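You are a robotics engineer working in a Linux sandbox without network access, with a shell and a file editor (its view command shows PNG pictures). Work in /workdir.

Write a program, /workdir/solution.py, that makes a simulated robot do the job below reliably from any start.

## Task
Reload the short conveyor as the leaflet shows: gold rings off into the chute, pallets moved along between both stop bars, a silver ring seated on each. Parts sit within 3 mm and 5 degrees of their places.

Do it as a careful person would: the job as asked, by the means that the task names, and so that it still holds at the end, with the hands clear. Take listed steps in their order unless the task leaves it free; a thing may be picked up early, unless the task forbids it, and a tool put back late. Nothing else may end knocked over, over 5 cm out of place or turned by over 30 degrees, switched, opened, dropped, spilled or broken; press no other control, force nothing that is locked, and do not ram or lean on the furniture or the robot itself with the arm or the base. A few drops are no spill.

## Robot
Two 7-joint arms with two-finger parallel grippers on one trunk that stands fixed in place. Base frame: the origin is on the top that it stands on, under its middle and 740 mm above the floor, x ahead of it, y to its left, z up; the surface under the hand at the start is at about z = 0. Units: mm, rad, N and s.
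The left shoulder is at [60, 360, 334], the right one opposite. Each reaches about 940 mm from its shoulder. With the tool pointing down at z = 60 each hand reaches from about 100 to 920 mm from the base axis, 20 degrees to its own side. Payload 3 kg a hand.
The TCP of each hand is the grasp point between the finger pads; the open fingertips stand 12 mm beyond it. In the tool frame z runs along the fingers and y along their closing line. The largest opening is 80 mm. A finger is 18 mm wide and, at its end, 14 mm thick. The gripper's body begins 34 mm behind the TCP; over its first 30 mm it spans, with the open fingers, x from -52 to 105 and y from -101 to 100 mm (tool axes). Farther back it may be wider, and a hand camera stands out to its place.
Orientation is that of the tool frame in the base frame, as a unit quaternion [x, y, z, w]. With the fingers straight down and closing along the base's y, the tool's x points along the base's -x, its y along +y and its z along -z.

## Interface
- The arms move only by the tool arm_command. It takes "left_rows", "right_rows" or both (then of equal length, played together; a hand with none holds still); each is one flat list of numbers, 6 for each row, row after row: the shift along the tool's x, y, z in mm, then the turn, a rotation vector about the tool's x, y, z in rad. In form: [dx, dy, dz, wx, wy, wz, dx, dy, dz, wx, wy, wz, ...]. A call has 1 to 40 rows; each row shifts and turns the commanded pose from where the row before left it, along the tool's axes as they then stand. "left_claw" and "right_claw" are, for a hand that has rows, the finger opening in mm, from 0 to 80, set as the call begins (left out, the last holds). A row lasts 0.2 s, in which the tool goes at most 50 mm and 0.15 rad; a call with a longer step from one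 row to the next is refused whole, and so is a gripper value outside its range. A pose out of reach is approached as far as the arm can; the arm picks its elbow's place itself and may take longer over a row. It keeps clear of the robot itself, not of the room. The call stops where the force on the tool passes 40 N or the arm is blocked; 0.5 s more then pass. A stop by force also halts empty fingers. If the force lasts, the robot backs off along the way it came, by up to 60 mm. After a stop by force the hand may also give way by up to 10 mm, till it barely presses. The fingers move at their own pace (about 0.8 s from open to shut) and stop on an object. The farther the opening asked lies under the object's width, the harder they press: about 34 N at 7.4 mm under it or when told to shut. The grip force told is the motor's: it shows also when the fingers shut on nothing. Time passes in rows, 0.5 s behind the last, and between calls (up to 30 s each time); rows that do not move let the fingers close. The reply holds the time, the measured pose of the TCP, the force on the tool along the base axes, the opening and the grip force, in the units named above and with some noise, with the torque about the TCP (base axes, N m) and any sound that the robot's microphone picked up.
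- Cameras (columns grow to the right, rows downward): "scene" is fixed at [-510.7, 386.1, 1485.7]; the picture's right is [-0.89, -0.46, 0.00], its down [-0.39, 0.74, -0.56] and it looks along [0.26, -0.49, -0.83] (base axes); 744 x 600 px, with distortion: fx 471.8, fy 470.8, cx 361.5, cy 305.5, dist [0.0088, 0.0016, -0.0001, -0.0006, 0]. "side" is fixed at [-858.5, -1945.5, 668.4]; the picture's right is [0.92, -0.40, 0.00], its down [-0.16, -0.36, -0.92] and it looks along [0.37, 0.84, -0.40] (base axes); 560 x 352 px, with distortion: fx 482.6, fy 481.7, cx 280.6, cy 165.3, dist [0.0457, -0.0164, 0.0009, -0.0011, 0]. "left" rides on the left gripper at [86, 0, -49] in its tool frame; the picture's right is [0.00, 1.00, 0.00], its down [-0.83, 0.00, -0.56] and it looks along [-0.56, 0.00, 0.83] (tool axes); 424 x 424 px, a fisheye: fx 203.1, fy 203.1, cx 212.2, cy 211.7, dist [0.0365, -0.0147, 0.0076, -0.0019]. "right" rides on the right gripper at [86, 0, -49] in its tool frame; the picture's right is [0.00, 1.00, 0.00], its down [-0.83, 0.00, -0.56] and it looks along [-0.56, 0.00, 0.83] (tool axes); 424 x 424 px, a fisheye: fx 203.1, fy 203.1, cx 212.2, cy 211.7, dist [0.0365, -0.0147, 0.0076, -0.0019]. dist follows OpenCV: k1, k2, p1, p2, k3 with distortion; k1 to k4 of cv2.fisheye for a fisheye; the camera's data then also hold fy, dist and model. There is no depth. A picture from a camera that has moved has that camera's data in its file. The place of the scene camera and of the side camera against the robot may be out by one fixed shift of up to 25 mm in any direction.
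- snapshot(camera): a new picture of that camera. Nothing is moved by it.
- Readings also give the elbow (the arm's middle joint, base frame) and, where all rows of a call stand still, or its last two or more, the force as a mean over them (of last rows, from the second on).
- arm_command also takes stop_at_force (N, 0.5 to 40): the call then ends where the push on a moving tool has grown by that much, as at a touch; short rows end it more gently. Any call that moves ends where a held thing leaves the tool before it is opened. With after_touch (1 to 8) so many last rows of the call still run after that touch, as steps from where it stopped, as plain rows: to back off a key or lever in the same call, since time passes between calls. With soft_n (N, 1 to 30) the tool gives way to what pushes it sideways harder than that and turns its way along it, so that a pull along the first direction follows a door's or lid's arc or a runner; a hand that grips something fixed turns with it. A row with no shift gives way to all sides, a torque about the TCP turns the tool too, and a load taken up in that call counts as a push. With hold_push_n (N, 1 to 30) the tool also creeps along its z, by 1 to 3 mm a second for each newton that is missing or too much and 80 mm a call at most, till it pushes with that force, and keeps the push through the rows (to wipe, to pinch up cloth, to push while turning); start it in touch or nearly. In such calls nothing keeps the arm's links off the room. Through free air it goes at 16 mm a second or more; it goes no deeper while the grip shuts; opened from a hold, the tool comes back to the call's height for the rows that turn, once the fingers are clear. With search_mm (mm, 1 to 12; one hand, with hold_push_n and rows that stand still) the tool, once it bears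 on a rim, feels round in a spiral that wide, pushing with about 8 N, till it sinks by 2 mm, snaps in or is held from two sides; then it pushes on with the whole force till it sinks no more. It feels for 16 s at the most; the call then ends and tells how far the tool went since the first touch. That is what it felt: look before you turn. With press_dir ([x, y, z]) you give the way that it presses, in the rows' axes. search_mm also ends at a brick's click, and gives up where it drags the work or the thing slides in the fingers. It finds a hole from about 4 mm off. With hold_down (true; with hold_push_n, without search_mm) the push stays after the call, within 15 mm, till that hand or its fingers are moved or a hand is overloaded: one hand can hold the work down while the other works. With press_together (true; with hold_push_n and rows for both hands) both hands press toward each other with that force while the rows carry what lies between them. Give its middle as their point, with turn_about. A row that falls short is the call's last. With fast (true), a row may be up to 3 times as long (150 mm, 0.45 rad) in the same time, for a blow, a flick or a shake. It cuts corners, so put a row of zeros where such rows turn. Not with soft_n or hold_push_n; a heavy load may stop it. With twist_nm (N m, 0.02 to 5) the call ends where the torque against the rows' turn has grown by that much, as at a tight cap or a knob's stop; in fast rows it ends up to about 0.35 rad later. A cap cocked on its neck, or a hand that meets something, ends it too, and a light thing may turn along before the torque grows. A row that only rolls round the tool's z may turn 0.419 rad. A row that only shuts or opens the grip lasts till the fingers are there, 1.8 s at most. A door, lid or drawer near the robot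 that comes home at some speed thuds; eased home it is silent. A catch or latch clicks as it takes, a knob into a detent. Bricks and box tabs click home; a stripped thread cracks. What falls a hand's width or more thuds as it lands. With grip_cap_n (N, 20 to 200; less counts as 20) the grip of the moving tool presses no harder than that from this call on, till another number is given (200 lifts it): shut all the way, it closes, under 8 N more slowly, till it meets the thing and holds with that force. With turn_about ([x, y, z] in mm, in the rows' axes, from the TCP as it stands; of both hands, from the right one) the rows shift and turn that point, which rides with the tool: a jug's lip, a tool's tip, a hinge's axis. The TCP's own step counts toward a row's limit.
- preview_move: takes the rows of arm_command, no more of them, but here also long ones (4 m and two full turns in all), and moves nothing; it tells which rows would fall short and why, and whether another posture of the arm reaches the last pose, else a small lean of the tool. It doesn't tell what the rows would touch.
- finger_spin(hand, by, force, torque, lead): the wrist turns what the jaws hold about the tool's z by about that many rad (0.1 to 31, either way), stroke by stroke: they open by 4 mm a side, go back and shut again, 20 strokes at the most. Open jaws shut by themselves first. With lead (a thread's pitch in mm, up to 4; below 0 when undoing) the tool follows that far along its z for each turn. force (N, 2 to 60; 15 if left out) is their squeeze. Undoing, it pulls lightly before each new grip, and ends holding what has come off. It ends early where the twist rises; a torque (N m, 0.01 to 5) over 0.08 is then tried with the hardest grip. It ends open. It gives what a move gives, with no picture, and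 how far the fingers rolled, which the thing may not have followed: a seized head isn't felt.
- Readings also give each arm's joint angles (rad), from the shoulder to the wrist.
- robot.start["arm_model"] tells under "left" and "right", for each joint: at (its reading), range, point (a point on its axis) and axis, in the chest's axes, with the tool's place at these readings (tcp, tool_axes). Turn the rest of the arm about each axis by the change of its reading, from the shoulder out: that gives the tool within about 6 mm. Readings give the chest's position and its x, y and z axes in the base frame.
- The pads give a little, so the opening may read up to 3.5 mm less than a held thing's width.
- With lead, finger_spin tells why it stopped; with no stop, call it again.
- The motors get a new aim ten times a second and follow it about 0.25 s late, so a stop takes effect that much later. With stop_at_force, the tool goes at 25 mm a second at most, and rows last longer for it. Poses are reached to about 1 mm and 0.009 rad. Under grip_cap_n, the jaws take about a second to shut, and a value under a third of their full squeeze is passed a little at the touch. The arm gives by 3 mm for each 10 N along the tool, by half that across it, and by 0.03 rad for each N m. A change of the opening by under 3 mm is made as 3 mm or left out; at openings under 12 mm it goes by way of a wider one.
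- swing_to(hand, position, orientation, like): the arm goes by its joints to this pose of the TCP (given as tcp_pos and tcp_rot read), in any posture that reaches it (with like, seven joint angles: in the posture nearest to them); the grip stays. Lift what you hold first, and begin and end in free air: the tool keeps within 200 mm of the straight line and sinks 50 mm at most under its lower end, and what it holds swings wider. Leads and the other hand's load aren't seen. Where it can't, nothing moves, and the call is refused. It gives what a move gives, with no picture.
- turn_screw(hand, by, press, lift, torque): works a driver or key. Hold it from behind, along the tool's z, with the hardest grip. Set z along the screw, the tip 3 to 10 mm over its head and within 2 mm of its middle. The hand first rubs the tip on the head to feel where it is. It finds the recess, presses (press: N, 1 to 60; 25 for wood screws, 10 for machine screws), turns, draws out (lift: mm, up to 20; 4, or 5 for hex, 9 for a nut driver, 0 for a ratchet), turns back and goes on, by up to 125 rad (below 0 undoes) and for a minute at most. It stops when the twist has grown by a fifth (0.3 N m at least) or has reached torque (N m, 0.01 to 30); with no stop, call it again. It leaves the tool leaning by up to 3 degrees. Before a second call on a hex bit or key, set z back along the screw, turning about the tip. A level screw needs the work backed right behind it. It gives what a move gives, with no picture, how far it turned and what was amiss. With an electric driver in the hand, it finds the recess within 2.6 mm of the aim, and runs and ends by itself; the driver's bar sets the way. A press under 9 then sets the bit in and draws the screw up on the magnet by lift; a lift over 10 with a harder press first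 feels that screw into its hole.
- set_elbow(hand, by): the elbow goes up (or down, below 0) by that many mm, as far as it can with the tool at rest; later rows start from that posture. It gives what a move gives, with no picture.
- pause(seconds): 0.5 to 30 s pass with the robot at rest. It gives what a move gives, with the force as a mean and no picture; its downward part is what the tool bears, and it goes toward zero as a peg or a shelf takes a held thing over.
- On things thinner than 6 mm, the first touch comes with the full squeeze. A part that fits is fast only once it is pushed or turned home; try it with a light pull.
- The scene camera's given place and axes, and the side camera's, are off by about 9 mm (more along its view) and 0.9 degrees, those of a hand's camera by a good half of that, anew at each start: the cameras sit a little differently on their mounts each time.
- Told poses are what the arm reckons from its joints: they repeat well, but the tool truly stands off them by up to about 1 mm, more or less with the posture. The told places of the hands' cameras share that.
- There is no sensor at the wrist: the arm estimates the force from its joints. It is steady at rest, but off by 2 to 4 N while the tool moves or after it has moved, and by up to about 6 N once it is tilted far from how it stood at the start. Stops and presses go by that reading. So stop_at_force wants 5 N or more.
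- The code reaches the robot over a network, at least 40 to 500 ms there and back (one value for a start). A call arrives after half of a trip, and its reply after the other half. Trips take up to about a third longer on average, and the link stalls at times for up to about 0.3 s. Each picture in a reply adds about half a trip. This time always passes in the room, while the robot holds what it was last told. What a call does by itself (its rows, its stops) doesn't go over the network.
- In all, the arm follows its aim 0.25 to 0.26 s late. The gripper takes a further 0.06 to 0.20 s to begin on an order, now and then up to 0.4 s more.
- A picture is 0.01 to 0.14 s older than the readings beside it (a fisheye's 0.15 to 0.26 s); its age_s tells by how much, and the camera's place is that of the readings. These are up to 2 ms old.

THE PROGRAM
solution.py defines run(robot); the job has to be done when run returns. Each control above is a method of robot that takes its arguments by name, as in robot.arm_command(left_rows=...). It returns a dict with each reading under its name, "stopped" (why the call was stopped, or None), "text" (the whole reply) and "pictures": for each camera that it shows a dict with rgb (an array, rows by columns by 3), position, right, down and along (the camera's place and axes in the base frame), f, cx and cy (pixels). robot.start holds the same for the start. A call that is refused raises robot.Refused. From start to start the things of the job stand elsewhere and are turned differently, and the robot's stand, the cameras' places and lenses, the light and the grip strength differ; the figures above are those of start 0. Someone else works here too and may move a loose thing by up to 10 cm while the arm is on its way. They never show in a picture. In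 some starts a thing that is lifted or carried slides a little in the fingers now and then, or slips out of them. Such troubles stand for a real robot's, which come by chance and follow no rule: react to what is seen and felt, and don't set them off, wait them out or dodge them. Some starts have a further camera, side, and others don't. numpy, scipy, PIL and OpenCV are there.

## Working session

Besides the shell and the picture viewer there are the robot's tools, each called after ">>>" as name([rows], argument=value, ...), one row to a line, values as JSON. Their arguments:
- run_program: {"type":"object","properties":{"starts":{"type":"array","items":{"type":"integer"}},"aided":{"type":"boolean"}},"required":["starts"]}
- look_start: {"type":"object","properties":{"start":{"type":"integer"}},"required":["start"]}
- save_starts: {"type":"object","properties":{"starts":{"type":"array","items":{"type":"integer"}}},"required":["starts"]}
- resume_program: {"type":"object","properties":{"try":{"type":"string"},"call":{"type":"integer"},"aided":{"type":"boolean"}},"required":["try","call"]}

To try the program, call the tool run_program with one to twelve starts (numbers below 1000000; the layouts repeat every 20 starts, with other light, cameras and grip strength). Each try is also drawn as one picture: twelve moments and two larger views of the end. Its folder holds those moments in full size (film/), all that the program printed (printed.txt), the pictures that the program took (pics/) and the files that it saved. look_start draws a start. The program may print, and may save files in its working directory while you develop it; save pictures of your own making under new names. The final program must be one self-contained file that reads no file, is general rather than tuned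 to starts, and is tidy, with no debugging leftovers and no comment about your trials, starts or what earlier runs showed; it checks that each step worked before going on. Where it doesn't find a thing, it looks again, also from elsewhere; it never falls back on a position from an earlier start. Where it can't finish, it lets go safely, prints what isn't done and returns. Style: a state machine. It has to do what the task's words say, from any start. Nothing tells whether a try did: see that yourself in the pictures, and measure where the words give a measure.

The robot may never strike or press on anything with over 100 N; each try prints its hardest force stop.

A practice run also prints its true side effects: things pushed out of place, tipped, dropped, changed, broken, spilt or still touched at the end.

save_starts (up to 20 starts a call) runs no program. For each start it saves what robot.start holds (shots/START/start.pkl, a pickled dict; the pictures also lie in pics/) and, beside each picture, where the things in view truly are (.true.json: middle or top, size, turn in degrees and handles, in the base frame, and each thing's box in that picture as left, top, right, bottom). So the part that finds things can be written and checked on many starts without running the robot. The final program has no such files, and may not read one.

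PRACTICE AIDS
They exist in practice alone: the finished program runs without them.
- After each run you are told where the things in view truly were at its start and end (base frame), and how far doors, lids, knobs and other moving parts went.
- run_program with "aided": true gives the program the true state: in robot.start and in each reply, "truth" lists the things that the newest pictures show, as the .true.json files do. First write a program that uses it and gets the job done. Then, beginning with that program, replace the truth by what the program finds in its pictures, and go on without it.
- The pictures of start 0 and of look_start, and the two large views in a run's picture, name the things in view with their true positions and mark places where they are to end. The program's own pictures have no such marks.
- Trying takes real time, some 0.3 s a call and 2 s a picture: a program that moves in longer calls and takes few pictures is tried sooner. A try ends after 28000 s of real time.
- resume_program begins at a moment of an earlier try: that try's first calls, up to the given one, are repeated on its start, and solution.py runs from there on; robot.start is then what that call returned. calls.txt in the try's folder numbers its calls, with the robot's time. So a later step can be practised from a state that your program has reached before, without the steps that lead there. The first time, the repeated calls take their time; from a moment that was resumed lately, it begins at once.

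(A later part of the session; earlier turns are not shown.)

```bash
cd /workdir && cat src/d_job.py
```

```text
# ---------------------------------------------------------------------------
# The job
# ---------------------------------------------------------------------------
GRIP_DEPTH = {"gold": 13.5, "silver": 13.5, "red": 17.0, "yellow": 13.0, "pallet": 10.0}
LEAST_DEPTH = 6.0       # of the fingertips under a part's top
HOVER = 34.0            # a part is lined up this far over its place
CARRY_FOOT_Z = PEG_Z + 12       # the lowest point of a carried part
END_OFFSET = 25.0       # a bar that is to stand on its end is held this far from its middle
PARKING = {"left": hand([400, 420, 230]), "right": hand([400, -420, 230])}
SHOULDER = {"left": np.array([60.0, 360.0, 334.0]), "right": np.array([60.0, -360.0, 334.0])}
SEARCH_SPOTS = {"left": [(40, 240), (150, 330), (130, 130), (-40, 330), (-40, 120), (60, 0)],
                "right": [(130, -130), (130, -300), (150, 40), (0, -60), (0, -220), (0, -380), (60, 160)]}
MOST_TRIES = 10


@dataclass
class Step:
    name: str
    kind: str
    side: str
    place: tuple            # of the part's top, in the conveyor's frame
    yaw: float = 0.0        # of the hand at that place
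    pallet: int = None      # the pallet that has to stand in its place for this step
    tolerance: float = 3.0
    done: bool = False
    tries: int = 0


def leaflet():
    """The steps in their order."""
    return [
        *[Step(f"gold ring {k + 1} into the chute", "gold", "left",
               (CHUTE_TOP[0], y, CHUTE_FLOOR_Z + RING_HEIGHT), yaw=-90, tolerance=1.4) for k, y in enumerate(CHUTE_Y)],
        Step("red stop bar into its holes", "red", "right", (0, HOLE_Y["red"], DECK_Z + BAR_HEIGHT)),
        Step("pallets along the conveyor", "pallet", "left", (0, PALLET_Y[-1] + 4, PLATE_Z), tolerance=12),
        *[Step(f"pallet {k + 1} into its place", "pallet", "right", (0, y, PLATE_Z), tolerance=1.0)
          for k, y in enumerate(PALLET_Y)],
        Step("yellow stop bar into its holes", "yellow", "right", (0, HOLE_Y["yellow"], DECK_Z + BAR_HEIGHT), pallet=2),
        *[Step(f"silver ring onto pallet {k + 1}", "silver", "right", (0, y, BOSS_Z + RING_HEIGHT), pallet=k)
          for k, y in enumerate(PALLET_Y)],
    ]


class State(Enum):
    SURVEY = auto()         # find the conveyor
    CALIBRATE = auto()      # both cameras, on its holes
    FIND_CHUTE = auto()
    CHECK = auto()          # is the present step done?
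    FIND = auto()           # the part for it
    GRASP = auto()
    DRAG = auto()           # a part clear of what hems it in
    SLIDE = auto()          # a pallet
    TURN_UP = auto()        # a bar that has fallen over
    CARRY = auto()
    SEAT = auto()
    PUT_BACK = auto()
    RECOVER = auto()        # after a slip or a blocked move
    FINISH = auto()
    END = auto()


class Reload:
    def __init__(self, robot):
        readings = dict(robot.start)
        self.arms = {side: Arm(robot, side, readings) for side in ("left", "right")}
        self.arm = self.arms["right"]
        self.chute = None           # the conveyor's frame as measured at the chute
        self.steps, self.index = leaflet(), 0
        self.disturbed = False      # whether anything was handled in this round of the steps
        self.rounds = self.mishaps = 0
        self.hint = None            # where the wanted part was last known to be
        self.part = self.view = None    # the wanted part and its close-up picture
        self.blocks = []            # what is seen to stand near it
        self.felt = []              # what the fingers have met near it
        self.origin = None          # where it was taken from
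        self.in_hand = None         # its pose in the tool frame while it is held
        self.goal = None            # its pose to be

    def run(self):
        state = State.SURVEY
        while state is not State.END:
            try:
                state = getattr(self, state.name.lower())()
            except Slipped:
                print(f"{self.step.name}: the part slipped out")
                self.in_hand, self.hint, state = None, self.arm.tool.pos, State.RECOVER
            except Blocked as trouble:
                print(f"{state.name.lower()}: {trouble}")
                self.mishaps += 1
                state = State.END if state is State.FINISH else State.RECOVER
                if self.mishaps > MOST_TRIES and state is State.RECOVER:
                    state = State.FINISH
        left = [step.name for step in self.steps if not step.done]
        print("Not done: " + "; ".join(left) if left else "The conveyor is reloaded.")

    # -- helpers ------------------------------------------------------------

    @property
    def step(self):
        return self.steps[self.index]

    def use(self, side):
        """Make one arm the working one, with the other out of its way."""
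        if side != self.arm.side:
            self.arm.travel(PARKING[self.arm.side], opening=80)
            self.arm = self.arms[side]
        return self.arm

    def place_of(self, step):
        frame = self.chute if step.kind == "gold" else self.arms[step.side].belt
        return frame @ Pose(step.place, yawed(step.yaw))

    def bench(self, x, height):
        """A place over the stretch of the conveyor's deck that is free of pallets."""
        moved = any(step.done and step.kind == "pallet" for step in self.steps)
        return self.arm.belt @ Pose([x, 130 if moved else -80, DECK_Z + height])

    def pallet_in(self, view, number):
        """The pallet that a picture shows at or near one of the three places, or None."""
        belt = self.arm.belt
        return nearest(find_pallets(view, belt), belt.apply([0, PALLET_Y[number], 0]), 30)

    def go_back_to_pallets(self):
        self.index = next(k for k, step in enumerate(self.steps) if step.kind == "pallet")
        self.hint = None
        return State.CHECK

    def loose_parts(self, view, half):
        """The parts for the present step in a picture, without those that are in their places."""
        step, belt = self.step, self.arm.belt
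        parts = find_parts(view, step.kind, belt, half)
        for other in self.steps:
            if other.done and other.kind == step.kind != "pallet":
                placed = nearest(parts, self.place_of(other).pos, 12)
                parts = [part for part in parts if part is not placed]
        return [part for part in parts if np.all(np.abs(belt.local(part.pose.pos)[:2] - (25, 15)) < (235, 465))]

    def blocks_in(self, view, but):
        """What the hand must clear near a part: the fixed things and the other parts in the picture."""
        belt = self.arm.belt
        others = find_rings(view, but.pose.pos, 130) + find_pallets(view, belt)
        others += [bar for colour in HOLE_Y for bar in find_bars(view, colour, but.pose.pos, 130)]
        others = [other for other in others
                  if other.kind != but.kind or np.linalg.norm(other.pose.pos - but.pose.pos) > 15]
        return fixed_blocks(belt) + self.felt + [block for other in others for block in part_blocks(other)]

    def held_part(self, view):
        """Measure the held part afresh, as it may have slid in the fingers; returns its pose."""
        if self.arm.opening < self.part.width - 6:
            raise Slipped
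        pose = view.tool @ self.in_hand
        seen = self.part.at(pose).refitted([view], drops=(0, 4, 8))
        if seen:    # sideways the grasp tells better than the picture, unless they differ plainly
            differ = np.linalg.norm((seen.pose.pos - pose.pos)[:2]) > 5
            pose = Pose(seen.pose.pos, pose.rot) if differ else pose.at_height(seen.pose.pos[2])
        self.in_hand = view.tool.inverse() @ pose
        return pose

    def tool_for(self, pose):
        """The tool pose that brings the held part to `pose`."""
        return pose @ self.in_hand.inverse()

    def lift(self):
        """Raise the held part to the height at which it is carried, which is returned."""
        height, pose = CARRY_FOOT_Z + self.part.height, self.arm.tool @ self.in_hand
        if pose.pos[2] < height:
            self.arm.move(self.tool_for(pose.at_height(height)), 8)
        return height

    def let_go(self):
        self.in_hand = None
        self.arm.grip(min(self.arm.opening + 13, 80))
        self.arm.rise()

    # -- finding the cell ---------------------------------------------------

    def survey(self):
        for side in ("left", "right"):
            arm = self.arms[side]
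            arm.rise(340)
            arm.move(PARKING[side].at_height(340))
        self.arms["left"].move(PARKING["left"])
        arm, views = self.arm, []
        for x, y in ((410, -180), (410, -330), (410, -30), (500, -180), (340, -180)):
            arm.move(hand([x, y, 260]), opening=80)
            views.append(arm.look())
            arm.belt = find_conveyor(views)
            if arm.belt:
                return State.CALIBRATE
        print("The conveyor was not found.")
        return State.FINISH

    def calibrate(self):
        middle = np.mean(list(HOLE_Y.values()))
        yellow, red = HOLE_Y["yellow"], HOLE_Y["red"]
        plans = {   # y on the conveyor, distance, yaw, lean
            "right": [(red, 170, 0, LEAN), (middle, 200, -50, LEAN), (middle, 200, 0, LEAN), (middle, 200, 50, LEAN),
                      (middle, 260, 0, 14), (middle, 200, 0, 42), (yellow, 170, 0, LEAN)],
            "left": [(yellow + 110, 190, 0, LEAN), (yellow + 40, 190, -60, LEAN), (yellow, 170, 0, LEAN),
                     (yellow, 190, 45, LEAN), (yellow, 260, 0, 14), (yellow - 70, 190, 0, 42)]}
        slacks = {"right": (30, 30, 0.7, 5), "left": (1.5, 1.5, 0.7, 0.03)}
        belt = self.arms["right"].belt
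        for side, plan in plans.items():
            arm, views, result = self.use(side), [], None
            for extra in (0, 35):
                for y, distance, yaw, lean in plan:
                    goal = hand_viewing(belt.apply([0, y, DECK_Z]), distance + extra, belt.yaw + yaw, lean)
                    goal = goal.at_height(max(goal.pos[2], CRUISE_Z + 10))
                    if arm.reaches(goal):
                        arm.travel(goal, opening=80)
                        views.append(arm.look())
                result = calibrate(views, belt, slacks[side])
                if result:
                    break
            if not result:
                print(f"The {side} camera could not be calibrated.")
                return State.FINISH
            arm.mount, arm.belt = result
            belt = arm.belt
        return State.FIND_CHUTE

    def find_chute(self):
        arm, middle = self.use("left"), Pose(CHUTE_TOP)
        for y, distance in ((CHUTE_Y[0], 150), (CHUTE_Y[1], 150), (CHUTE_Y[0], 200)):
            view = arm.look_at(arm.belt.apply([CHUTE_TOP[0], y, CHUTE_TOP[2]]), arm.belt.yaw - 90, distance)
            pose, agreement = fit([view], CHUTE, arm.belt @ middle, (3, 3, 0.3, 0.01, 0.01, 0.1))
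            if agreement > 0.5:
                self.chute = pose @ middle.inverse()
                return State.CHECK
        print("The chute was not found.")
        return State.FINISH

    # -- the steps ----------------------------------------------------------

    def check(self):
        step = self.step
        arm = self.use(step.side)
        self.goal = self.place_of(step)
        view = arm.look_at(self.goal.pos, self.goal.yaw)
        if step.pallet is not None:
            pallet = self.pallet_in(view, step.pallet)
            if pallet is None and not step.done:
                step.tries += 1
                return self.go_back_to_pallets() if step.tries <= MOST_TRIES else State.FINISH
            if pallet and step.kind == "silver":
                self.goal.pos[:2] = pallet.pose.pos[:2]
        tolerance = max(step.tolerance, min(step.tolerance + (1.0 if step.done else 0.25 * step.tries), 2.4))
        step.done = False
        part = nearest(self.loose_parts(view, 90), self.goal.pos, 52)
        if part:
            miss = self.goal.local(part.pose.pos)
            askew = 0.0 if part.is_ring else abs(wrap(part.pose.yaw - self.goal.yaw, 180))
            step.done = (np.linalg.norm(miss[:2]) < tolerance and abs(miss[2]) < 4.5
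                         and max(askew, part.pose.tilt) < 4 and not part.roll)
            self.hint = part.pose.pos
        if step.done:
            return self.advance()
        step.tries += 1
        return State.FIND if step.tries <= MOST_TRIES else State.FINISH

    def advance(self):
        """On to the next step; after a round in which things were handled, all are checked again."""
        self.hint, self.felt, self.index = None, [], self.index + 1
        if self.index < len(self.steps):
            return State.CHECK
        self.index, self.rounds = 0, self.rounds + 1
        again, self.disturbed = self.disturbed and self.rounds < 4, False
        return State.CHECK if again else State.FINISH

    def find(self):
        arm, step = self.arm, self.step
        if step.kind == "pallet" and step.side == "right" and self.hint is None:
            return self.go_back_to_pallets()
        spots = [arm.belt.apply([x, y, 40]) for x, y in SEARCH_SPOTS[arm.side]]
        if step.kind == "pallet" and step.side == "left":
            spots, self.hint = [arm.belt.apply([0, y, 40]) for y in (250, 140, 30)], None
        if self.hint is not None and self.close_up(self.hint, 110):
            return State.GRASP
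        for spot in spots:
            if not arm.reaches(hand_viewing(spot, 270, arm.belt.yaw)):
                continue
            parts = self.loose_parts(arm.look_at(spot, arm.belt.yaw, 270), 230)
            places = [arm.belt.local(part.pose.pos) for part in parts]
            order = [-y if step.kind == "pallet" else abs(x) + 0.05 * abs(y - step.place[1]) for x, y, _ in places]
            for k in np.argsort(order):
                if self.close_up(parts[k].pose.pos, 50):
                    return State.GRASP
        print(f"{step.name}: the part was not found")
        return State.FINISH

    def close_up(self, place, within):
        """Look straight down on the wanted part near `place`; tells whether it is there."""
        yaw = self.arm.belt.yaw
        for _ in range(3):
            self.view = self.arm.look_at(np.r_[place[:2], min(place[2], 110)], yaw)
            self.part = nearest(self.loose_parts(self.view, 120), place, within)
            if self.part is None:
                return False
            if np.linalg.norm((self.part.pose.pos - place)[:2]) < 12:
                break
            place = self.part.pose.pos
        return True

    def holds(self, part):
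        """The holds on a part that leave room for the hand, best first, as (part, tool pose, opening).

        The part's frame is turned the way of the hand that takes it.
        """
        turns = range(0, 360, 15) if part.is_ring else (0,) if part.kind == "pallet" else (0, 180)
        offsets = (0, END_OFFSET, -END_OFFSET) if part.roll else (0,)
        top = PEG_Z - PLATE_Z if part.kind == "pallet" else 0.0
        depth, options = min(GRIP_DEPTH[part.kind], part.height - 3), []
        for angle, offset, lean, gap in product(turns, offsets, (LEAN, 10, -10), (14, 7)):
            turned = part.at(part.pose.turned(angle))
            tool = turned.pose @ hand_at_depth(depth - top, offset, lean)
            lack = lack_of_room(tool, part.width, part.width + gap, self.blocks)
            if depth - lack >= LEAST_DEPTH:
                cost = (max(lack - 1.5, 0) + abs(wrap(turned.pose.yaw - self.arm.belt.yaw, 360)) / 60
                        + 5 * abs(tool.rot[2, 1]) + abs(offset) / 25 + (LEAN - lean) / 10 + (14 - gap) / 3)
                options.append((cost, turned, tool.raised(lack), part.width + gap))
        return [option[1:] for option in sorted(options, key=lambda option: option[0])]

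    def within_reach(self, tool):
        return self.arm.reaches(tool.at_height(max(tool.pos[2] + 45, CRUISE_Z)), tool)

    def take(self, part, tool, opening, views=()):
        """Come from above, look once more and shut the fingers on the part; tells whether they hold it."""
        arm, hold = self.arm, part.pose.inverse() @ tool
        above = tool.raised(45)
        arm.travel(above.at_height(max(above.pos[2], CRUISE_Z)), opening)
        if above.pos[2] < CRUISE_Z:
            arm.move(above, CAREFUL)
        view = arm.look()
        seen = part.refitted([view])
        if seen is None or np.linalg.norm(seen.pose.pos - part.pose.pos) > 7:
            return False
        self.part = part.refitted([*views, view]) or seen
        tool, self.disturbed = self.part.pose @ hold, True
        arm.settle(tool.at_height(above.pos[2]))
        if arm.feel(tool, 12) > 4 and arm.feel(tool, 12) > 4:
            self.felt += finger_blocks(arm.tool, opening)
            return False
        arm.settle(tool.at_height(arm.tool.pos[2]))
        arm.grip(0)
        if not part.width - 5 < arm.opening < part.width + 4:
            return False
        self.origin, self.in_hand = self.part.pose, arm.tool.inverse() @ self.part.pose
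        self.in_hand.pos[1] = 0.0       # the fingers centre it
        return True

    def grasp(self):
        part = self.part
        self.hint = part.pose.pos
        if part.kind == "pallet":
            ring = nearest(find_rings(self.view, part.pose.pos, 20), part.pose.pos, 10)
            self.goal = self.goal.at_height(part.pose.pos[2])
            self.shift = self.goal.pos - part.pose.pos
            part = ring or part
        self.blocks = self.blocks_in(self.view, part)
        if part.roll and np.linalg.norm(part.pose.pos - self.bench(0, part.height).pos) < 10:
            return State.TURN_UP
        hold = next((hold for hold in self.holds(part)[:12] if self.within_reach(hold[1])), None)
        if hold is None:
            return State.DRAG
        if not self.take(*hold, views=[self.view]):
            return State.RECOVER
        if self.step.kind == "pallet":
            self.in_hand = None
            return State.SLIDE
        if part.roll:
            self.goal = self.bench(0, part.height)
        return State.CARRY

    def drag(self):
        """Press the shut fingers on the part and pull it to where there is room for a grasp."""
        arm, part = self.arm, self.part
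        ways = [distance * yawed(heading)[:, 0] for distance in (12, 24, 40) for heading in range(0, 360, 45)]
        ways = [way for way in ways if is_clear(part, way, self.blocks)]
        way = next((way for way in ways if self.holds(part.at(Pose(part.pose.pos + way, part.pose.rot)))), None)
        if way is not None:
            way = way + 5 * unit(way)
            tools = [part.pose.turned(angle) @ hand_at_depth(0, 0, lean)
                     for lean in (0, LEAN, -15) for angle in (0, 90, -90, 180)]
            for tool in tools:
                end = Pose(tool.pos + way, tool.rot)
                room = max(lack_of_room(pose.raised(2), 0, 0, self.blocks) for pose in (tool, end)) == 0
                if room and self.within_reach(tool):
                    arm.travel(tool.at_height(max(tool.pos[2] + 20, CRUISE_Z)), opening=0)
                    arm.move(tool.raised(12), CAREFUL)
                    arm.feel(tool.raised(-6), 6)
                    arm.press(arm.rows_to(Pose(arm.tool.pos + way, arm.tool.rot), 2))
                    arm.rise()
                    self.disturbed, self.hint = True, part.pose.pos + way
                    return State.CHECK
        print(f"{self.step.name}: the part cannot be grasped where it lies")
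        return State.CHECK

    def turn_up(self):
        """Roll a fallen bar a quarter turn: stand it on its end and take it again from another side."""
        arm, bar = self.arm, self.part
        side = pin_side(self.view, bar) if bar.roll == 90 else 1
        tool = bar.pose @ hand_at_depth(13, END_OFFSET, 32)
        if not self.take(bar, tool, bar.width + 14, views=[self.view]):
            return State.RECOVER
        middle = self.bench(PIN_X - 3, BAR_LENGTH / 2).pos
        outward = middle - SHOULDER[arm.side]

        def on_end(part, swing):
            heading = np.degrees(np.arctan2(outward[1], outward[0])) + swing
            return Pose(middle, yawed(heading) @ pitched(-90)) @ Pose([0, 0, part.outline.depth / 2])

        goal = on_end(bar, -45 * side)
        arm.move(arm.tool.raised(90), 8)
        arm.move(self.tool_for(goal.raised(HOVER)), 25)
        self.held_part(arm.look())
        arm.move(self.tool_for(goal.raised(10)), CAREFUL)
        arm.feel(self.tool_for(goal.raised(-3)), 6)
        self.hint = middle
        self.let_go()
        rolled = Part(bar.kind, None, bar.roll - 90)
        rolled.pose = on_end(rolled, 45 * side)
        arm.move(arm.tool.raised(55), CAREFUL)
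        tool = rolled.pose @ hand_at_depth(14, END_OFFSET, 38)
        arm.move(tool.raised(55), opening=rolled.width + 20)
        if not self.take(rolled, tool, rolled.width + 20):
            return State.RECOVER
        arm.move(arm.tool.raised(60), 8)
        self.origin = self.bench(0, rolled.outline.depth)
        if rolled.roll:
            self.goal = self.origin
        arm.move(self.tool_for(self.origin.raised(90)), 25)
        return State.CARRY

    def slide(self):
        arm = self.arm
        end = Pose(arm.tool.pos + self.shift, arm.tool.rot)
        if np.linalg.norm(self.shift) > 40:
            arm.move(Pose(end.pos - 25 * unit(self.shift), end.rot), CAREFUL)
        if arm.feel(end, 20) < 3:
            arm.settle(end)
        self.let_go()
        return State.CHECK

    def carry(self):
        arm, step = self.arm, self.step
        over = self.goal.at_height(self.lift())
        if step.pallet is not None and not self.part.roll:
            arm.move(self.tool_for(over @ Pose([70, 0, 0])), 25)
            view = arm.look()
            self.held_part(view)
            pallet = self.pallet_in(view, step.pallet)
            if pallet and step.kind == "silver":
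                self.goal.pos[:2] = over.pos[:2] = pallet.pose.pos[:2]
            elif step.kind == "yellow" and (pallet is None or arm.belt.local(pallet.pose.pos)[1] > PALLET_Y[-1] + 3):
                return State.PUT_BACK
        elif step.kind == "red" and over.local(arm.tool.pos)[0] > 70:   # along the deck, not over the tray
            arm.move(self.tool_for(over @ Pose([0, max(over.local(arm.tool.pos)[1] - 70, 0), 0])), 25)
        arm.move(self.tool_for(over), 25)
        return State.SEAT

    def seat(self):
        if not self.set_down(self.goal):
            self.step.tries += 1
            return State.CARRY if self.step.tries <= MOST_TRIES else State.PUT_BACK
        self.hint = self.goal.pos
        self.let_go()
        return State.CHECK

    def set_down(self, goal):
        """Lower the held part from above into `goal`; tells whether it went in."""
        arm, width = self.arm, self.part.width
        arm.move(self.tool_for(goal.raised(HOVER)), CAREFUL)
        view = arm.look()
        self.held_part(view)
        home = self.tool_for(goal)
        blocks = fixed_blocks(arm.belt) + [block for pallet in find_pallets(view, arm.belt)
                                           for block in part_blocks(pallet)]
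        lack = lack_of_room(home, width, width + 13, blocks)
        end = home.raised(min(lack, 6.0) if lack > 0 else -2.0)
        arm.move(home.raised(HOVER - 12), CAREFUL)
        arm.settle(home.raised(HOVER - 12))
        if arm.feel(end, 8) < 3:
            return True
        for remedy in ({"soft_n": 2}, {"search_mm": 4}, None):
            if (self.held_part(arm.look()).pos - goal.pos)[2] < 6:
                return True
            if remedy:
                arm.press(np.zeros((12, 6)), **remedy)
        return False

    def put_back(self):
        """Return the held part to where it was taken from."""
        self.arm.move(self.tool_for(self.origin.at_height(self.lift())), 25)
        self.set_down(self.origin)
        self.let_go()
        self.step.tries += 1
        return self.go_back_to_pallets() if self.step.kind == "yellow" else State.CHECK

    def recover(self):
        if self.in_hand is not None:
            return State.PUT_BACK
        if self.arm.readings[self.arm.side + "_finger_force"] > 5:
            self.let_go()
        self.arm.rise()
        return State.SURVEY if self.chute is None else State.CHECK

    def finish(self):
        if self.in_hand is not None:
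            self.arm.feel(self.arm.tool.at_height(15), 8)
            self.let_go()
        self.arm.travel(PARKING[self.arm.side], opening=80)
        return State.END


def run(robot):
    Reload(robot).run()
```

```bash
cd /workdir && cat dbg.py drop.py collect.py && cat u0.py u2.py u5.py sh.py tl.py && ls runs
```

```text
# ---- development logging (not part of the final program) ----
import pickle as _pickle
_print=print
def print(*a):
    with open('log.txt','a') as f: _print(*a,file=f)
    if not str(a[0]).startswith(('[','   ')): _print(*a)
np.set_printoptions(linewidth=200, precision=1, suppress=True)
_n=[0]; _truth=[None]; _job=[None]
_look=Arm.look
def _look2(self):
    self.readings.update(self.robot.pause(seconds=0.5))
    r=self.robot.snapshot(camera=self.side); picture=r["pictures"][self.side]
    _truth[0]=r.get('truth'); _n[0]+=1
    j=_job[0]
    _pickle.dump(dict(pic=picture,tool=(self.tool.pos,self.tool.rot),opening=self.opening,mount=self.mount,truth=_truth[0],
        belt=self.belt and (self.belt.pos,self.belt.rot),state=_st[0],step=j.index),open(f'look_{_n[0]:03d}_{self.side}_{_st[0]}.pkl','wb'))
    return View(picture,self.tool,self.opening,self.mount)
Arm.look=_look2
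_st=['']
def _err(kind,pose):
    T=[t for t in (_truth[0] or []) if kind in t['name']]
    if not T: return ''
    t=min(T,key=lambda t:np.linalg.norm(np.array(t['centre'])-pose.pos))
    top=np.array(t['centre'])+[0,0,{'pallet':3,'gold':11,'silver':11}.get(kind,18)]
    return f'ERR {pose.pos-top} tt {t["tilt"]}'
def _wrap(name):
    f=getattr(Reload,name)
    def g(self):
        _job[0]=self; _st[0]=name; i=self.index; t0=self.arm.readings['time']
        try: r=f(self)
        except Exception as e:
            print(f'[{t0:.0f}] {name} {i} EXC {type(e).__name__} {e} tool {self.arm.tool.pos} w {self.arm.opening} look {_n[0]}'); raise
        x=''
        if name=='calibrate' and r is State.FIND_CHUTE: x=' '.join(f'{a.side} {a.mount[:3]} {a.belt.pos} {a.belt.yaw:.2f}' for a in self.arms.values())
        if name=='find_chute' and self.chute: x=f'{self.chute.apply(CHUTE_TOP)-CHUTE_TOP} {self.chute.yaw:.2f}'
        if name in('find','grasp','turn_up') and self.part is not None: x=f'{self.part.kind} {self.arm.belt.local(self.part.pose.pos)} tilt {self.part.pose.tilt:.0f} yaw {self.part.pose.yaw:.0f} roll {self.part.roll} {_err(self.part.kind,self.part.pose)}'
        if name=='grasp': x+=f' tcp-top {self.arm.tool.pos-self.part.pose.pos} w {self.arm.opening}'
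        if name=='check' and _last[0] is not None: x=f'miss {self.goal.local(_last[0].pose.pos)} tilt {_last[0].pose.tilt:.1f} {_err(_last[0].kind,_last[0].pose)}'
        print(f'[{t0:.0f}] {name} {i} -> {r.name} L{_n[0]} {x}')
        return r
    setattr(Reload,name,g)
for _s in State:
    if _s is not State.END: _wrap(_s.name.lower())
_last=[None]; _nearest=nearest
def nearest(parts,place,within):
    _last[0]=_nearest(parts,place,within); return _last[0]
_held=Reload.held_part
def _held2(self,view):
    old=view.tool@self.in_hand; p=_held(self,view)
    print(f'      held moved {p.pos-old.pos} tilt {p.tilt:.1f} over goal {p.pos-self.goal.pos} {_err(self.part.kind,p)} w {self.arm.opening}'); return p
Reload.held_part=_held2
_feel=Arm.feel
def _feel2(self,goal,force):
    r=_feel(self,goal,force)
    if self.readings['stopped'] or r>1.5: print(f'      feel {force} left {self.tool.pos-goal.pos} F {self.readings[self.side+"_force"]} {"stop" if self.readings["stopped"] else ""}')
    return r
Arm.feel=_feel2
_press=Arm.press
def _press2(self,rows,**o):
    a=self.tool.pos; _press(self,rows,**o); print(f'      press {o} moved {self.tool.pos-a} F {self.readings[self.side+"_force"]}')
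Arm.press=_press2
_reaches=Arm.reaches
def _reaches2(self,*p):
    r=_reaches(self,*p)
    if not r: print('      unreachable',self.side,p[-1].pos,round(wrap(p[-1].yaw+180,360)))
    return r
Arm.reaches=_reaches2

# ---- development: forced drops ----
_ONLY=__ONLY__; _DROPS=__DROPS__
_leaflet=leaflet
def leaflet(): return [s for k,s in enumerate(_leaflet()) if k in _ONLY]
_carry=Reload.carry; _rng=[None]; _left={}
def _carry2(self):
    arm=self.arm
    if _rng[0] is None: _rng[0]=np.random.default_rng(int(abs(arm.mount[0])*1e4))
    n=_left.setdefault(self.step.name,_DROPS)
    if n>0 and not self.part.roll:
        _left[self.step.name]-=1; self.step.tries=0
        mv=arm.move; path=[]; 
        h=CARRY_FOOT_Z+self.part.height; p=arm.tool@self.in_hand
        way=[arm.tool,self.tool_for(p.at_height(h))]
        if self.step.kind=='red' and self.goal.local(arm.tool.pos)[0]>70: way.append(self.tool_for(self.goal.at_height(h)@Pose([0,max(self.goal.local(arm.tool.pos)[1]-70,0),0])))
        way.append(self.tool_for(self.goal.at_height(h)))
        k=_rng[0].choice([0,1,1] if len(way)==3 else [0,1,1,1,2]); u=_rng[0].uniform(0.6 if k==0 else 0.05,1)
        for q in way[1:k+1]: arm.move(q,15)
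        rows=arm.rows_to(way[k+1],8 if k==0 else 25); m=max(1,int(len(rows)*u))
        arm.command(rows[:m])
        print(f'      DROP leg {k} u {u:.2f} at {arm.belt.local(arm.tool.pos)}')
        try: arm.command((rows[m:]+[np.zeros(6)]*3)[:3],min(arm.opening+4,80))
        except Slipped: pass
        arm.grip(0)
        raise Slipped
    return _carry(self)
Reload.carry=_carry2

# ---- development: collect pictures of dropped parts ----
_leaflet=leaflet
def leaflet(): 
    L=_leaflet(); return [L[k] for k in (0,1,2,3,8,9,10,11)]
_rng=[None]; _home={}
def _check(self):
    arm=self.use(self.step.side); self.goal=self.place_of(self.step); k=self.index
    if self.step.tries: return _next(self)
    self.step.tries+=1
    if not _home:
        for t in self.arm.robot.start['truth']: _home.setdefault(t['name'].split()[0],[]).append(np.array(t['centre']))
    self.hint=(_home[self.step.kind].pop() if _home[self.step.kind] else self.goal.pos)+[0,0,11]
    return State.FIND
def _next(self):
    self.index+=1
    if self.index==len(self.steps): self.index=0; return State.FINISH
    return State.CHECK
Reload.check=_check
def _find(self):
    return State.GRASP if self.close_up(self.hint,12) else _next(self)
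Reload.find=_find
Reload.drag=_next
_known=[]
def _carry2(self):
    arm=self.arm
    if _rng[0] is None: _rng[0]=np.random.default_rng(int(abs(arm.mount[0])*1e4))
    h=CARRY_FOOT_Z+self.part.height; p=arm.tool@self.in_hand
    way=[arm.tool,self.tool_for(p.at_height(h))]
    if self.step.kind=='red': way.append(self.tool_for(self.goal.at_height(h)@Pose([0,max(self.goal.local(arm.tool.pos)[1]-70,0),0])))
    way.append(self.tool_for(self.goal.at_height(h)))
    k=_rng[0].choice([0,1,1,1] if len(way)==3 else [0,1,1,1,2]); u=_rng[0].uniform(0.6 if k==0 else 0.05,1)
    try:
        for q in way[1:k+1]: arm.move(q,15)
        rows=arm.rows_to(way[k+1],8 if k==0 else 20); m=max(0,int(len(rows)*u)-1)
        if m: arm.command(rows[:m])
        print(f'      DROP {self.step.kind} leg {k} u {u:.2f} at {arm.belt.local(arm.tool.pos)}')
        arm.command((rows[m:]+[np.zeros(6)]*3)[:3],min(arm.opening+5,80))
    except Slipped: pass
    self.in_hand=None; at=arm.tool.pos; arm.grip(60); arm.rise(200)
    _st[0]='far'; arm.look_at(np.r_[at[:2],40],arm.belt.yaw,300)
    T=[t for t in _truth[0] if self.step.kind in t['name'] and all(np.linalg.norm(np.array(t['centre'])-c)>6 for c in _home[self.step.kind]+_known)]
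    if not T: print('      LOST'); return _next(self)
    t=min(T,key=lambda t:np.linalg.norm(np.array(t['centre'])-at)); c=np.array(t['centre']); _known.append(c)
    print(f'      LANDED {self.step.kind} {arm.belt.local(c)} tilt {t["tilt"]} yaw {t["yaw"]} look {_n[0]+1}')
    _st[0]='near'+self.step.kind
    try:
        top=np.r_[c[:2],min(c[2]+11,110)]; v=arm.look_at(top,arm.belt.yaw); base=arm.tool
        for d in ((0,70,0),(0,-70,0),(-60,0,0)):
            arm.move(Pose(base.pos+d,base.rot)); arm.look()
    except Blocked as e: print('      blocked',e)
    return _next(self)
Reload.carry=_carry2
import pickle,glob,sys,time
exec(''.join(open(f).read() for f in sorted(glob.glob('/workdir/src/*.py'))))
from tl import save,tile,up
np.set_printoptions(linewidth=220,precision=1,suppress=True)
def ld(f):
    d=pickle.load(open(f,'rb')); v=View(d['pic'],Pose(*d['tool']),d['opening'],d['mount'])
    v.truth=d['truth'] or []; v.belt=Pose(*d['belt']) if d['belt'] else None; v.f=f; v.state=d['state']; v.step=d['step']; return v
def look(run,n): return ld(glob.glob(f'/workdir/runs/{run}/look_{int(n):03d}_*.pkl')[0])
def true(v,name): return [t for t in v.truth if name in t['name']]
def stats(tag,E):
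    E=np.array(E); print(f'{tag:22s} n={len(E)} mean',E.mean(0).round(2),'sd',E.std(0).round(2),'min',E.min(0),'max',E.max(0))
def draw(v,parts,k=1.5):
    im=up(v.picture['rgb'],k)
    for p in parts:
        pts,_=p.outline.placed(p.pose,v)
        for q in (v.project(pts)+.5)*k-.5: cv2.circle(im,(int(round(q[0])),int(round(q[1]))),0,(0,255,255),-1)
    return np.ascontiguousarray(im[::-1,::-1])
from u0 import *
import re
def samples(pat='012_*'):
    for f in sorted(glob.glob(f'runs/{pat}/log.txt')):
        run=f.split('/')[1]
        for m in re.finditer(r'LANDED (\w+) \[(.*?)\] tilt (\d+) yaw (\S+) look (\d+)',open(f).read()):
            n=int(m[5]); V=[]
            for k in range(4):
                g=glob.glob(f'runs/{run}/look_{n+k:03d}_*near*.pkl')
                if g: V.append(ld(g[0]))
            c=V[0].belt.apply(np.array(m[2].split(),float))
            yield run,n,m[1],c,int(m[3]),float(m[4]),V,look(run,n-1)
if __name__=='__main__':
    ims=[]
    for run,n,kind,c,tilt,yaw,V,far in samples():
        if kind in sys.argv[1] and (tilt>3 or kind in HOLE_Y):
            im=up(V[0].picture['rgb'][::-1,::-1][92:332,92:332].copy(),1.3); cv2.putText(im,f'{run[9:]}/{n} t{tilt}',(3,14),0,0.5,(0,255,0),1); ims.append(im)
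    save('v/a.png',tile(ims,6))
from u2 import *
for run,n,kind,c,tilt,yaw,V,far in samples():
    if kind not in sys.argv[1]: continue
    s=f'{run[9:]}/{n} {kind} t{tilt}:'; t=time.time(); v=V[0]
    P=spot_parts(far,kind,v.belt,200); T=[np.array(t['centre'])+[0,0,11] for t in far.truth if kind in t['name']]
    d=[min(np.linalg.norm(far.behind(p.pose.pos,q[2])-q) for q in T) for p in P]
    s+=f" far {min([np.linalg.norm((p.pose.pos-c)[:2]) for p in P]+[999]):.0f} false {sum(x>25 for x in d)}"
    r=nearest(spot_parts(v,kind,v.belt,100),c,30)
    p=r and resolve(V[:3],r)
    if p:
        e=p.pose.local(c)+[0,0,11 if p.is_ring else {0:18,90:8,180:6}[p.roll]]
        s+=f' roll {p.roll} tilt {p.pose.tilt:.0f} err {e}'
        if p.is_ring:
            steps = np.arange(14.0, 26.5, 0.5)
            pr = v.sample("light", p.pose.apply(circles(steps, 36)[0]).reshape(len(steps), 36, 3)).mean(axis=1)
            s+=f' rough {np.std(pr - np.polyval(np.polyfit(steps, pr, 1), steps)):.3f}'
        if p.roll==90: s+=f' pins {pin_side(v,p)}'
    else: s+=f' NONE {r is not None}'
    if p and tilt==0 and p.pose.tilt==0 and abs(e).max()<1.6 and p.roll==0 and 'false 0' in s: continue
    print(s,f'{time.time()-t:.1f}s')
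import sys,glob,pickle,numpy as np,cv2
from tl import save,tile,up
run=sys.argv[1]; ims=[]
for n in sys.argv[2:]:
    f=glob.glob(f'/workdir/runs/{run}/look_{int(n):03d}_*.pkl')[0]; d=pickle.load(open(f,'rb'))
    im=up(np.ascontiguousarray(d['pic']['rgb'][::-1,::-1]),1.5); cv2.putText(im,f.split('/')[-1],(5,15),0,0.5,(0,255,0),1); ims.append(im)
save('/workdir/v/a.png',tile(ims,min(len(ims),3)))
import sys,pickle,cv2,numpy as np,glob,json
def load(f):
    if f.endswith('.pkl'): return pickle.load(open(f,'rb'))['pic']
    d=json.load(open(f[:-4]+'.json')); d={k:(np.array(v) if isinstance(v,list) else v) for k,v in d.items()}
    d['rgb']=cv2.imread(f)[:,:,::-1].copy(); return d
def project(c,P):
    P=np.asarray(P,float)-c['position']
    x,y,z=P@c['right'],P@c['down'],P@c['along']
    k=c['dist']
    if c['model']=='fisheye':
        r=np.hypot(x,y); th=np.arctan2(r,z); t2=th*th
        d=th*(1+t2*(k[0]+t2*(k[1]+t2*(k[2]+t2*k[3]))))/np.maximum(r,1e-9)
        return np.stack([c['cx']+c['f']*x*d,c['cy']+c['fy']*y*d],-1)
    x,y=x/z,y/z; r2=x*x+y*y; d=1+r2*(k[0]+r2*(k[1]+r2*k[4]))
    return np.stack([c['cx']+c['f']*(x*d+2*k[2]*x*y+k[3]*(r2+2*x*x)),c['cy']+c['fy']*(y*d+k[2]*(r2+2*y*y)+2*k[3]*x*y)],-1)
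def plane(c,o,u,v,nu,nv):
    U,V=np.meshgrid(np.arange(nu),np.arange(nv))
    P=np.array(o,float)+U[...,None]*np.array(u,float)+V[...,None]*np.array(v,float)
    q=project(c,P).astype(np.float32)
    return cv2.remap(c['rgb'],q[...,0],q[...,1],cv2.INTER_CUBIC)
def top(c,z,x0,x1,y0,y1,res=0.5):
    # x up, y left
    return plane(c,[x1,y1,z],[0,-res,0],[-res,0,0],int((y1-y0)/res),int((x1-x0)/res))
def tile(ims,n):
    h=max(i.shape[0] for i in ims); w=max(i.shape[1] for i in ims)
    ims=[np.pad(i,((0,h-i.shape[0]),(0,w-i.shape[1]),(0,0))) for i in ims]
    while len(ims)%n: ims.append(ims[0]*0)
    return np.vstack([np.hstack(ims[i:i+n]) for i in range(0,len(ims),n)])
def save(f,im): cv2.imwrite(f,np.ascontiguousarray(im[:,:,::-1]))
def up(im,k=2): return cv2.resize(im,None,fx=k,fy=k,interpolation=cv2.INTER_CUBIC)
def ray(c,uv):
    uv=np.asarray(uv,float); x=(uv[...,0]-c['cx'])/c['f']; y=(uv[...,1]-c['cy'])/c['fy']
    d=np.hypot(x,y); th=d.copy(); k=c['dist']
    for _ in range(10):
        t2=th*th; th=d/(1+t2*(k[0]+t2*(k[1]+t2*(k[2]+t2*k[3]))))
    s=np.sin(th)/np.maximum(d,1e-9)
    return (x*s)[...,None]*c['right']+(y*s)[...,None]*c['down']+np.cos(th)[...,None]*c['along']
def grid(im,x0,x1,y0,y1,res,step=20):
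    im=im.copy()
    for x in range(int(np.ceil(x0/step))*step,int(x1),step):
        r=int((x1-x)/res); cv2.line(im,(0,r),(8,r),(0,255,255),1); cv2.putText(im,str(x),(10,r+4),0,0.35,(0,255,255),1)
        for y in range(int(np.ceil(y0/step))*step,int(y1),step):
            cv2.circle(im,(int((y1-y)/res),r),1,(0,255,255),-1)
    for y in range(int(np.ceil(y0/step))*step,int(y1),step):
        c=int((y1-y)/res); cv2.line(im,(c,0),(c,8),(0,255,255),1); cv2.putText(im,str(y),(c-10,20),0,0.35,(0,255,255),1)
    return im
def tri(obs):
    A=np.zeros((3,3));b=np.zeros(3)
    for c,uv in obs:
        d=ray(c,uv); d/=np.linalg.norm(d); M=np.eye(3)-np.outer(d,d); A+=M; b+=M@c['position']
    p=np.linalg.solve(A,b)
    return p,[np.round(project(c,p)-uv,2) for c,uv in obs]
002_start1
003_start1
004_start1
005_start2
006_start1
007_start0
007_start16
007_start19
007_start2
007_start3
007_start4
007_start5
007_start6
007_start7
007_start9
008_start3
009_start3
009_start6
010_start0
010_start1
010_start2
010_start4
010_start5
010_start9
011_start3
011_start6
012_start1
012_start10
012_start12
012_start3
012_start6
012_start7
```

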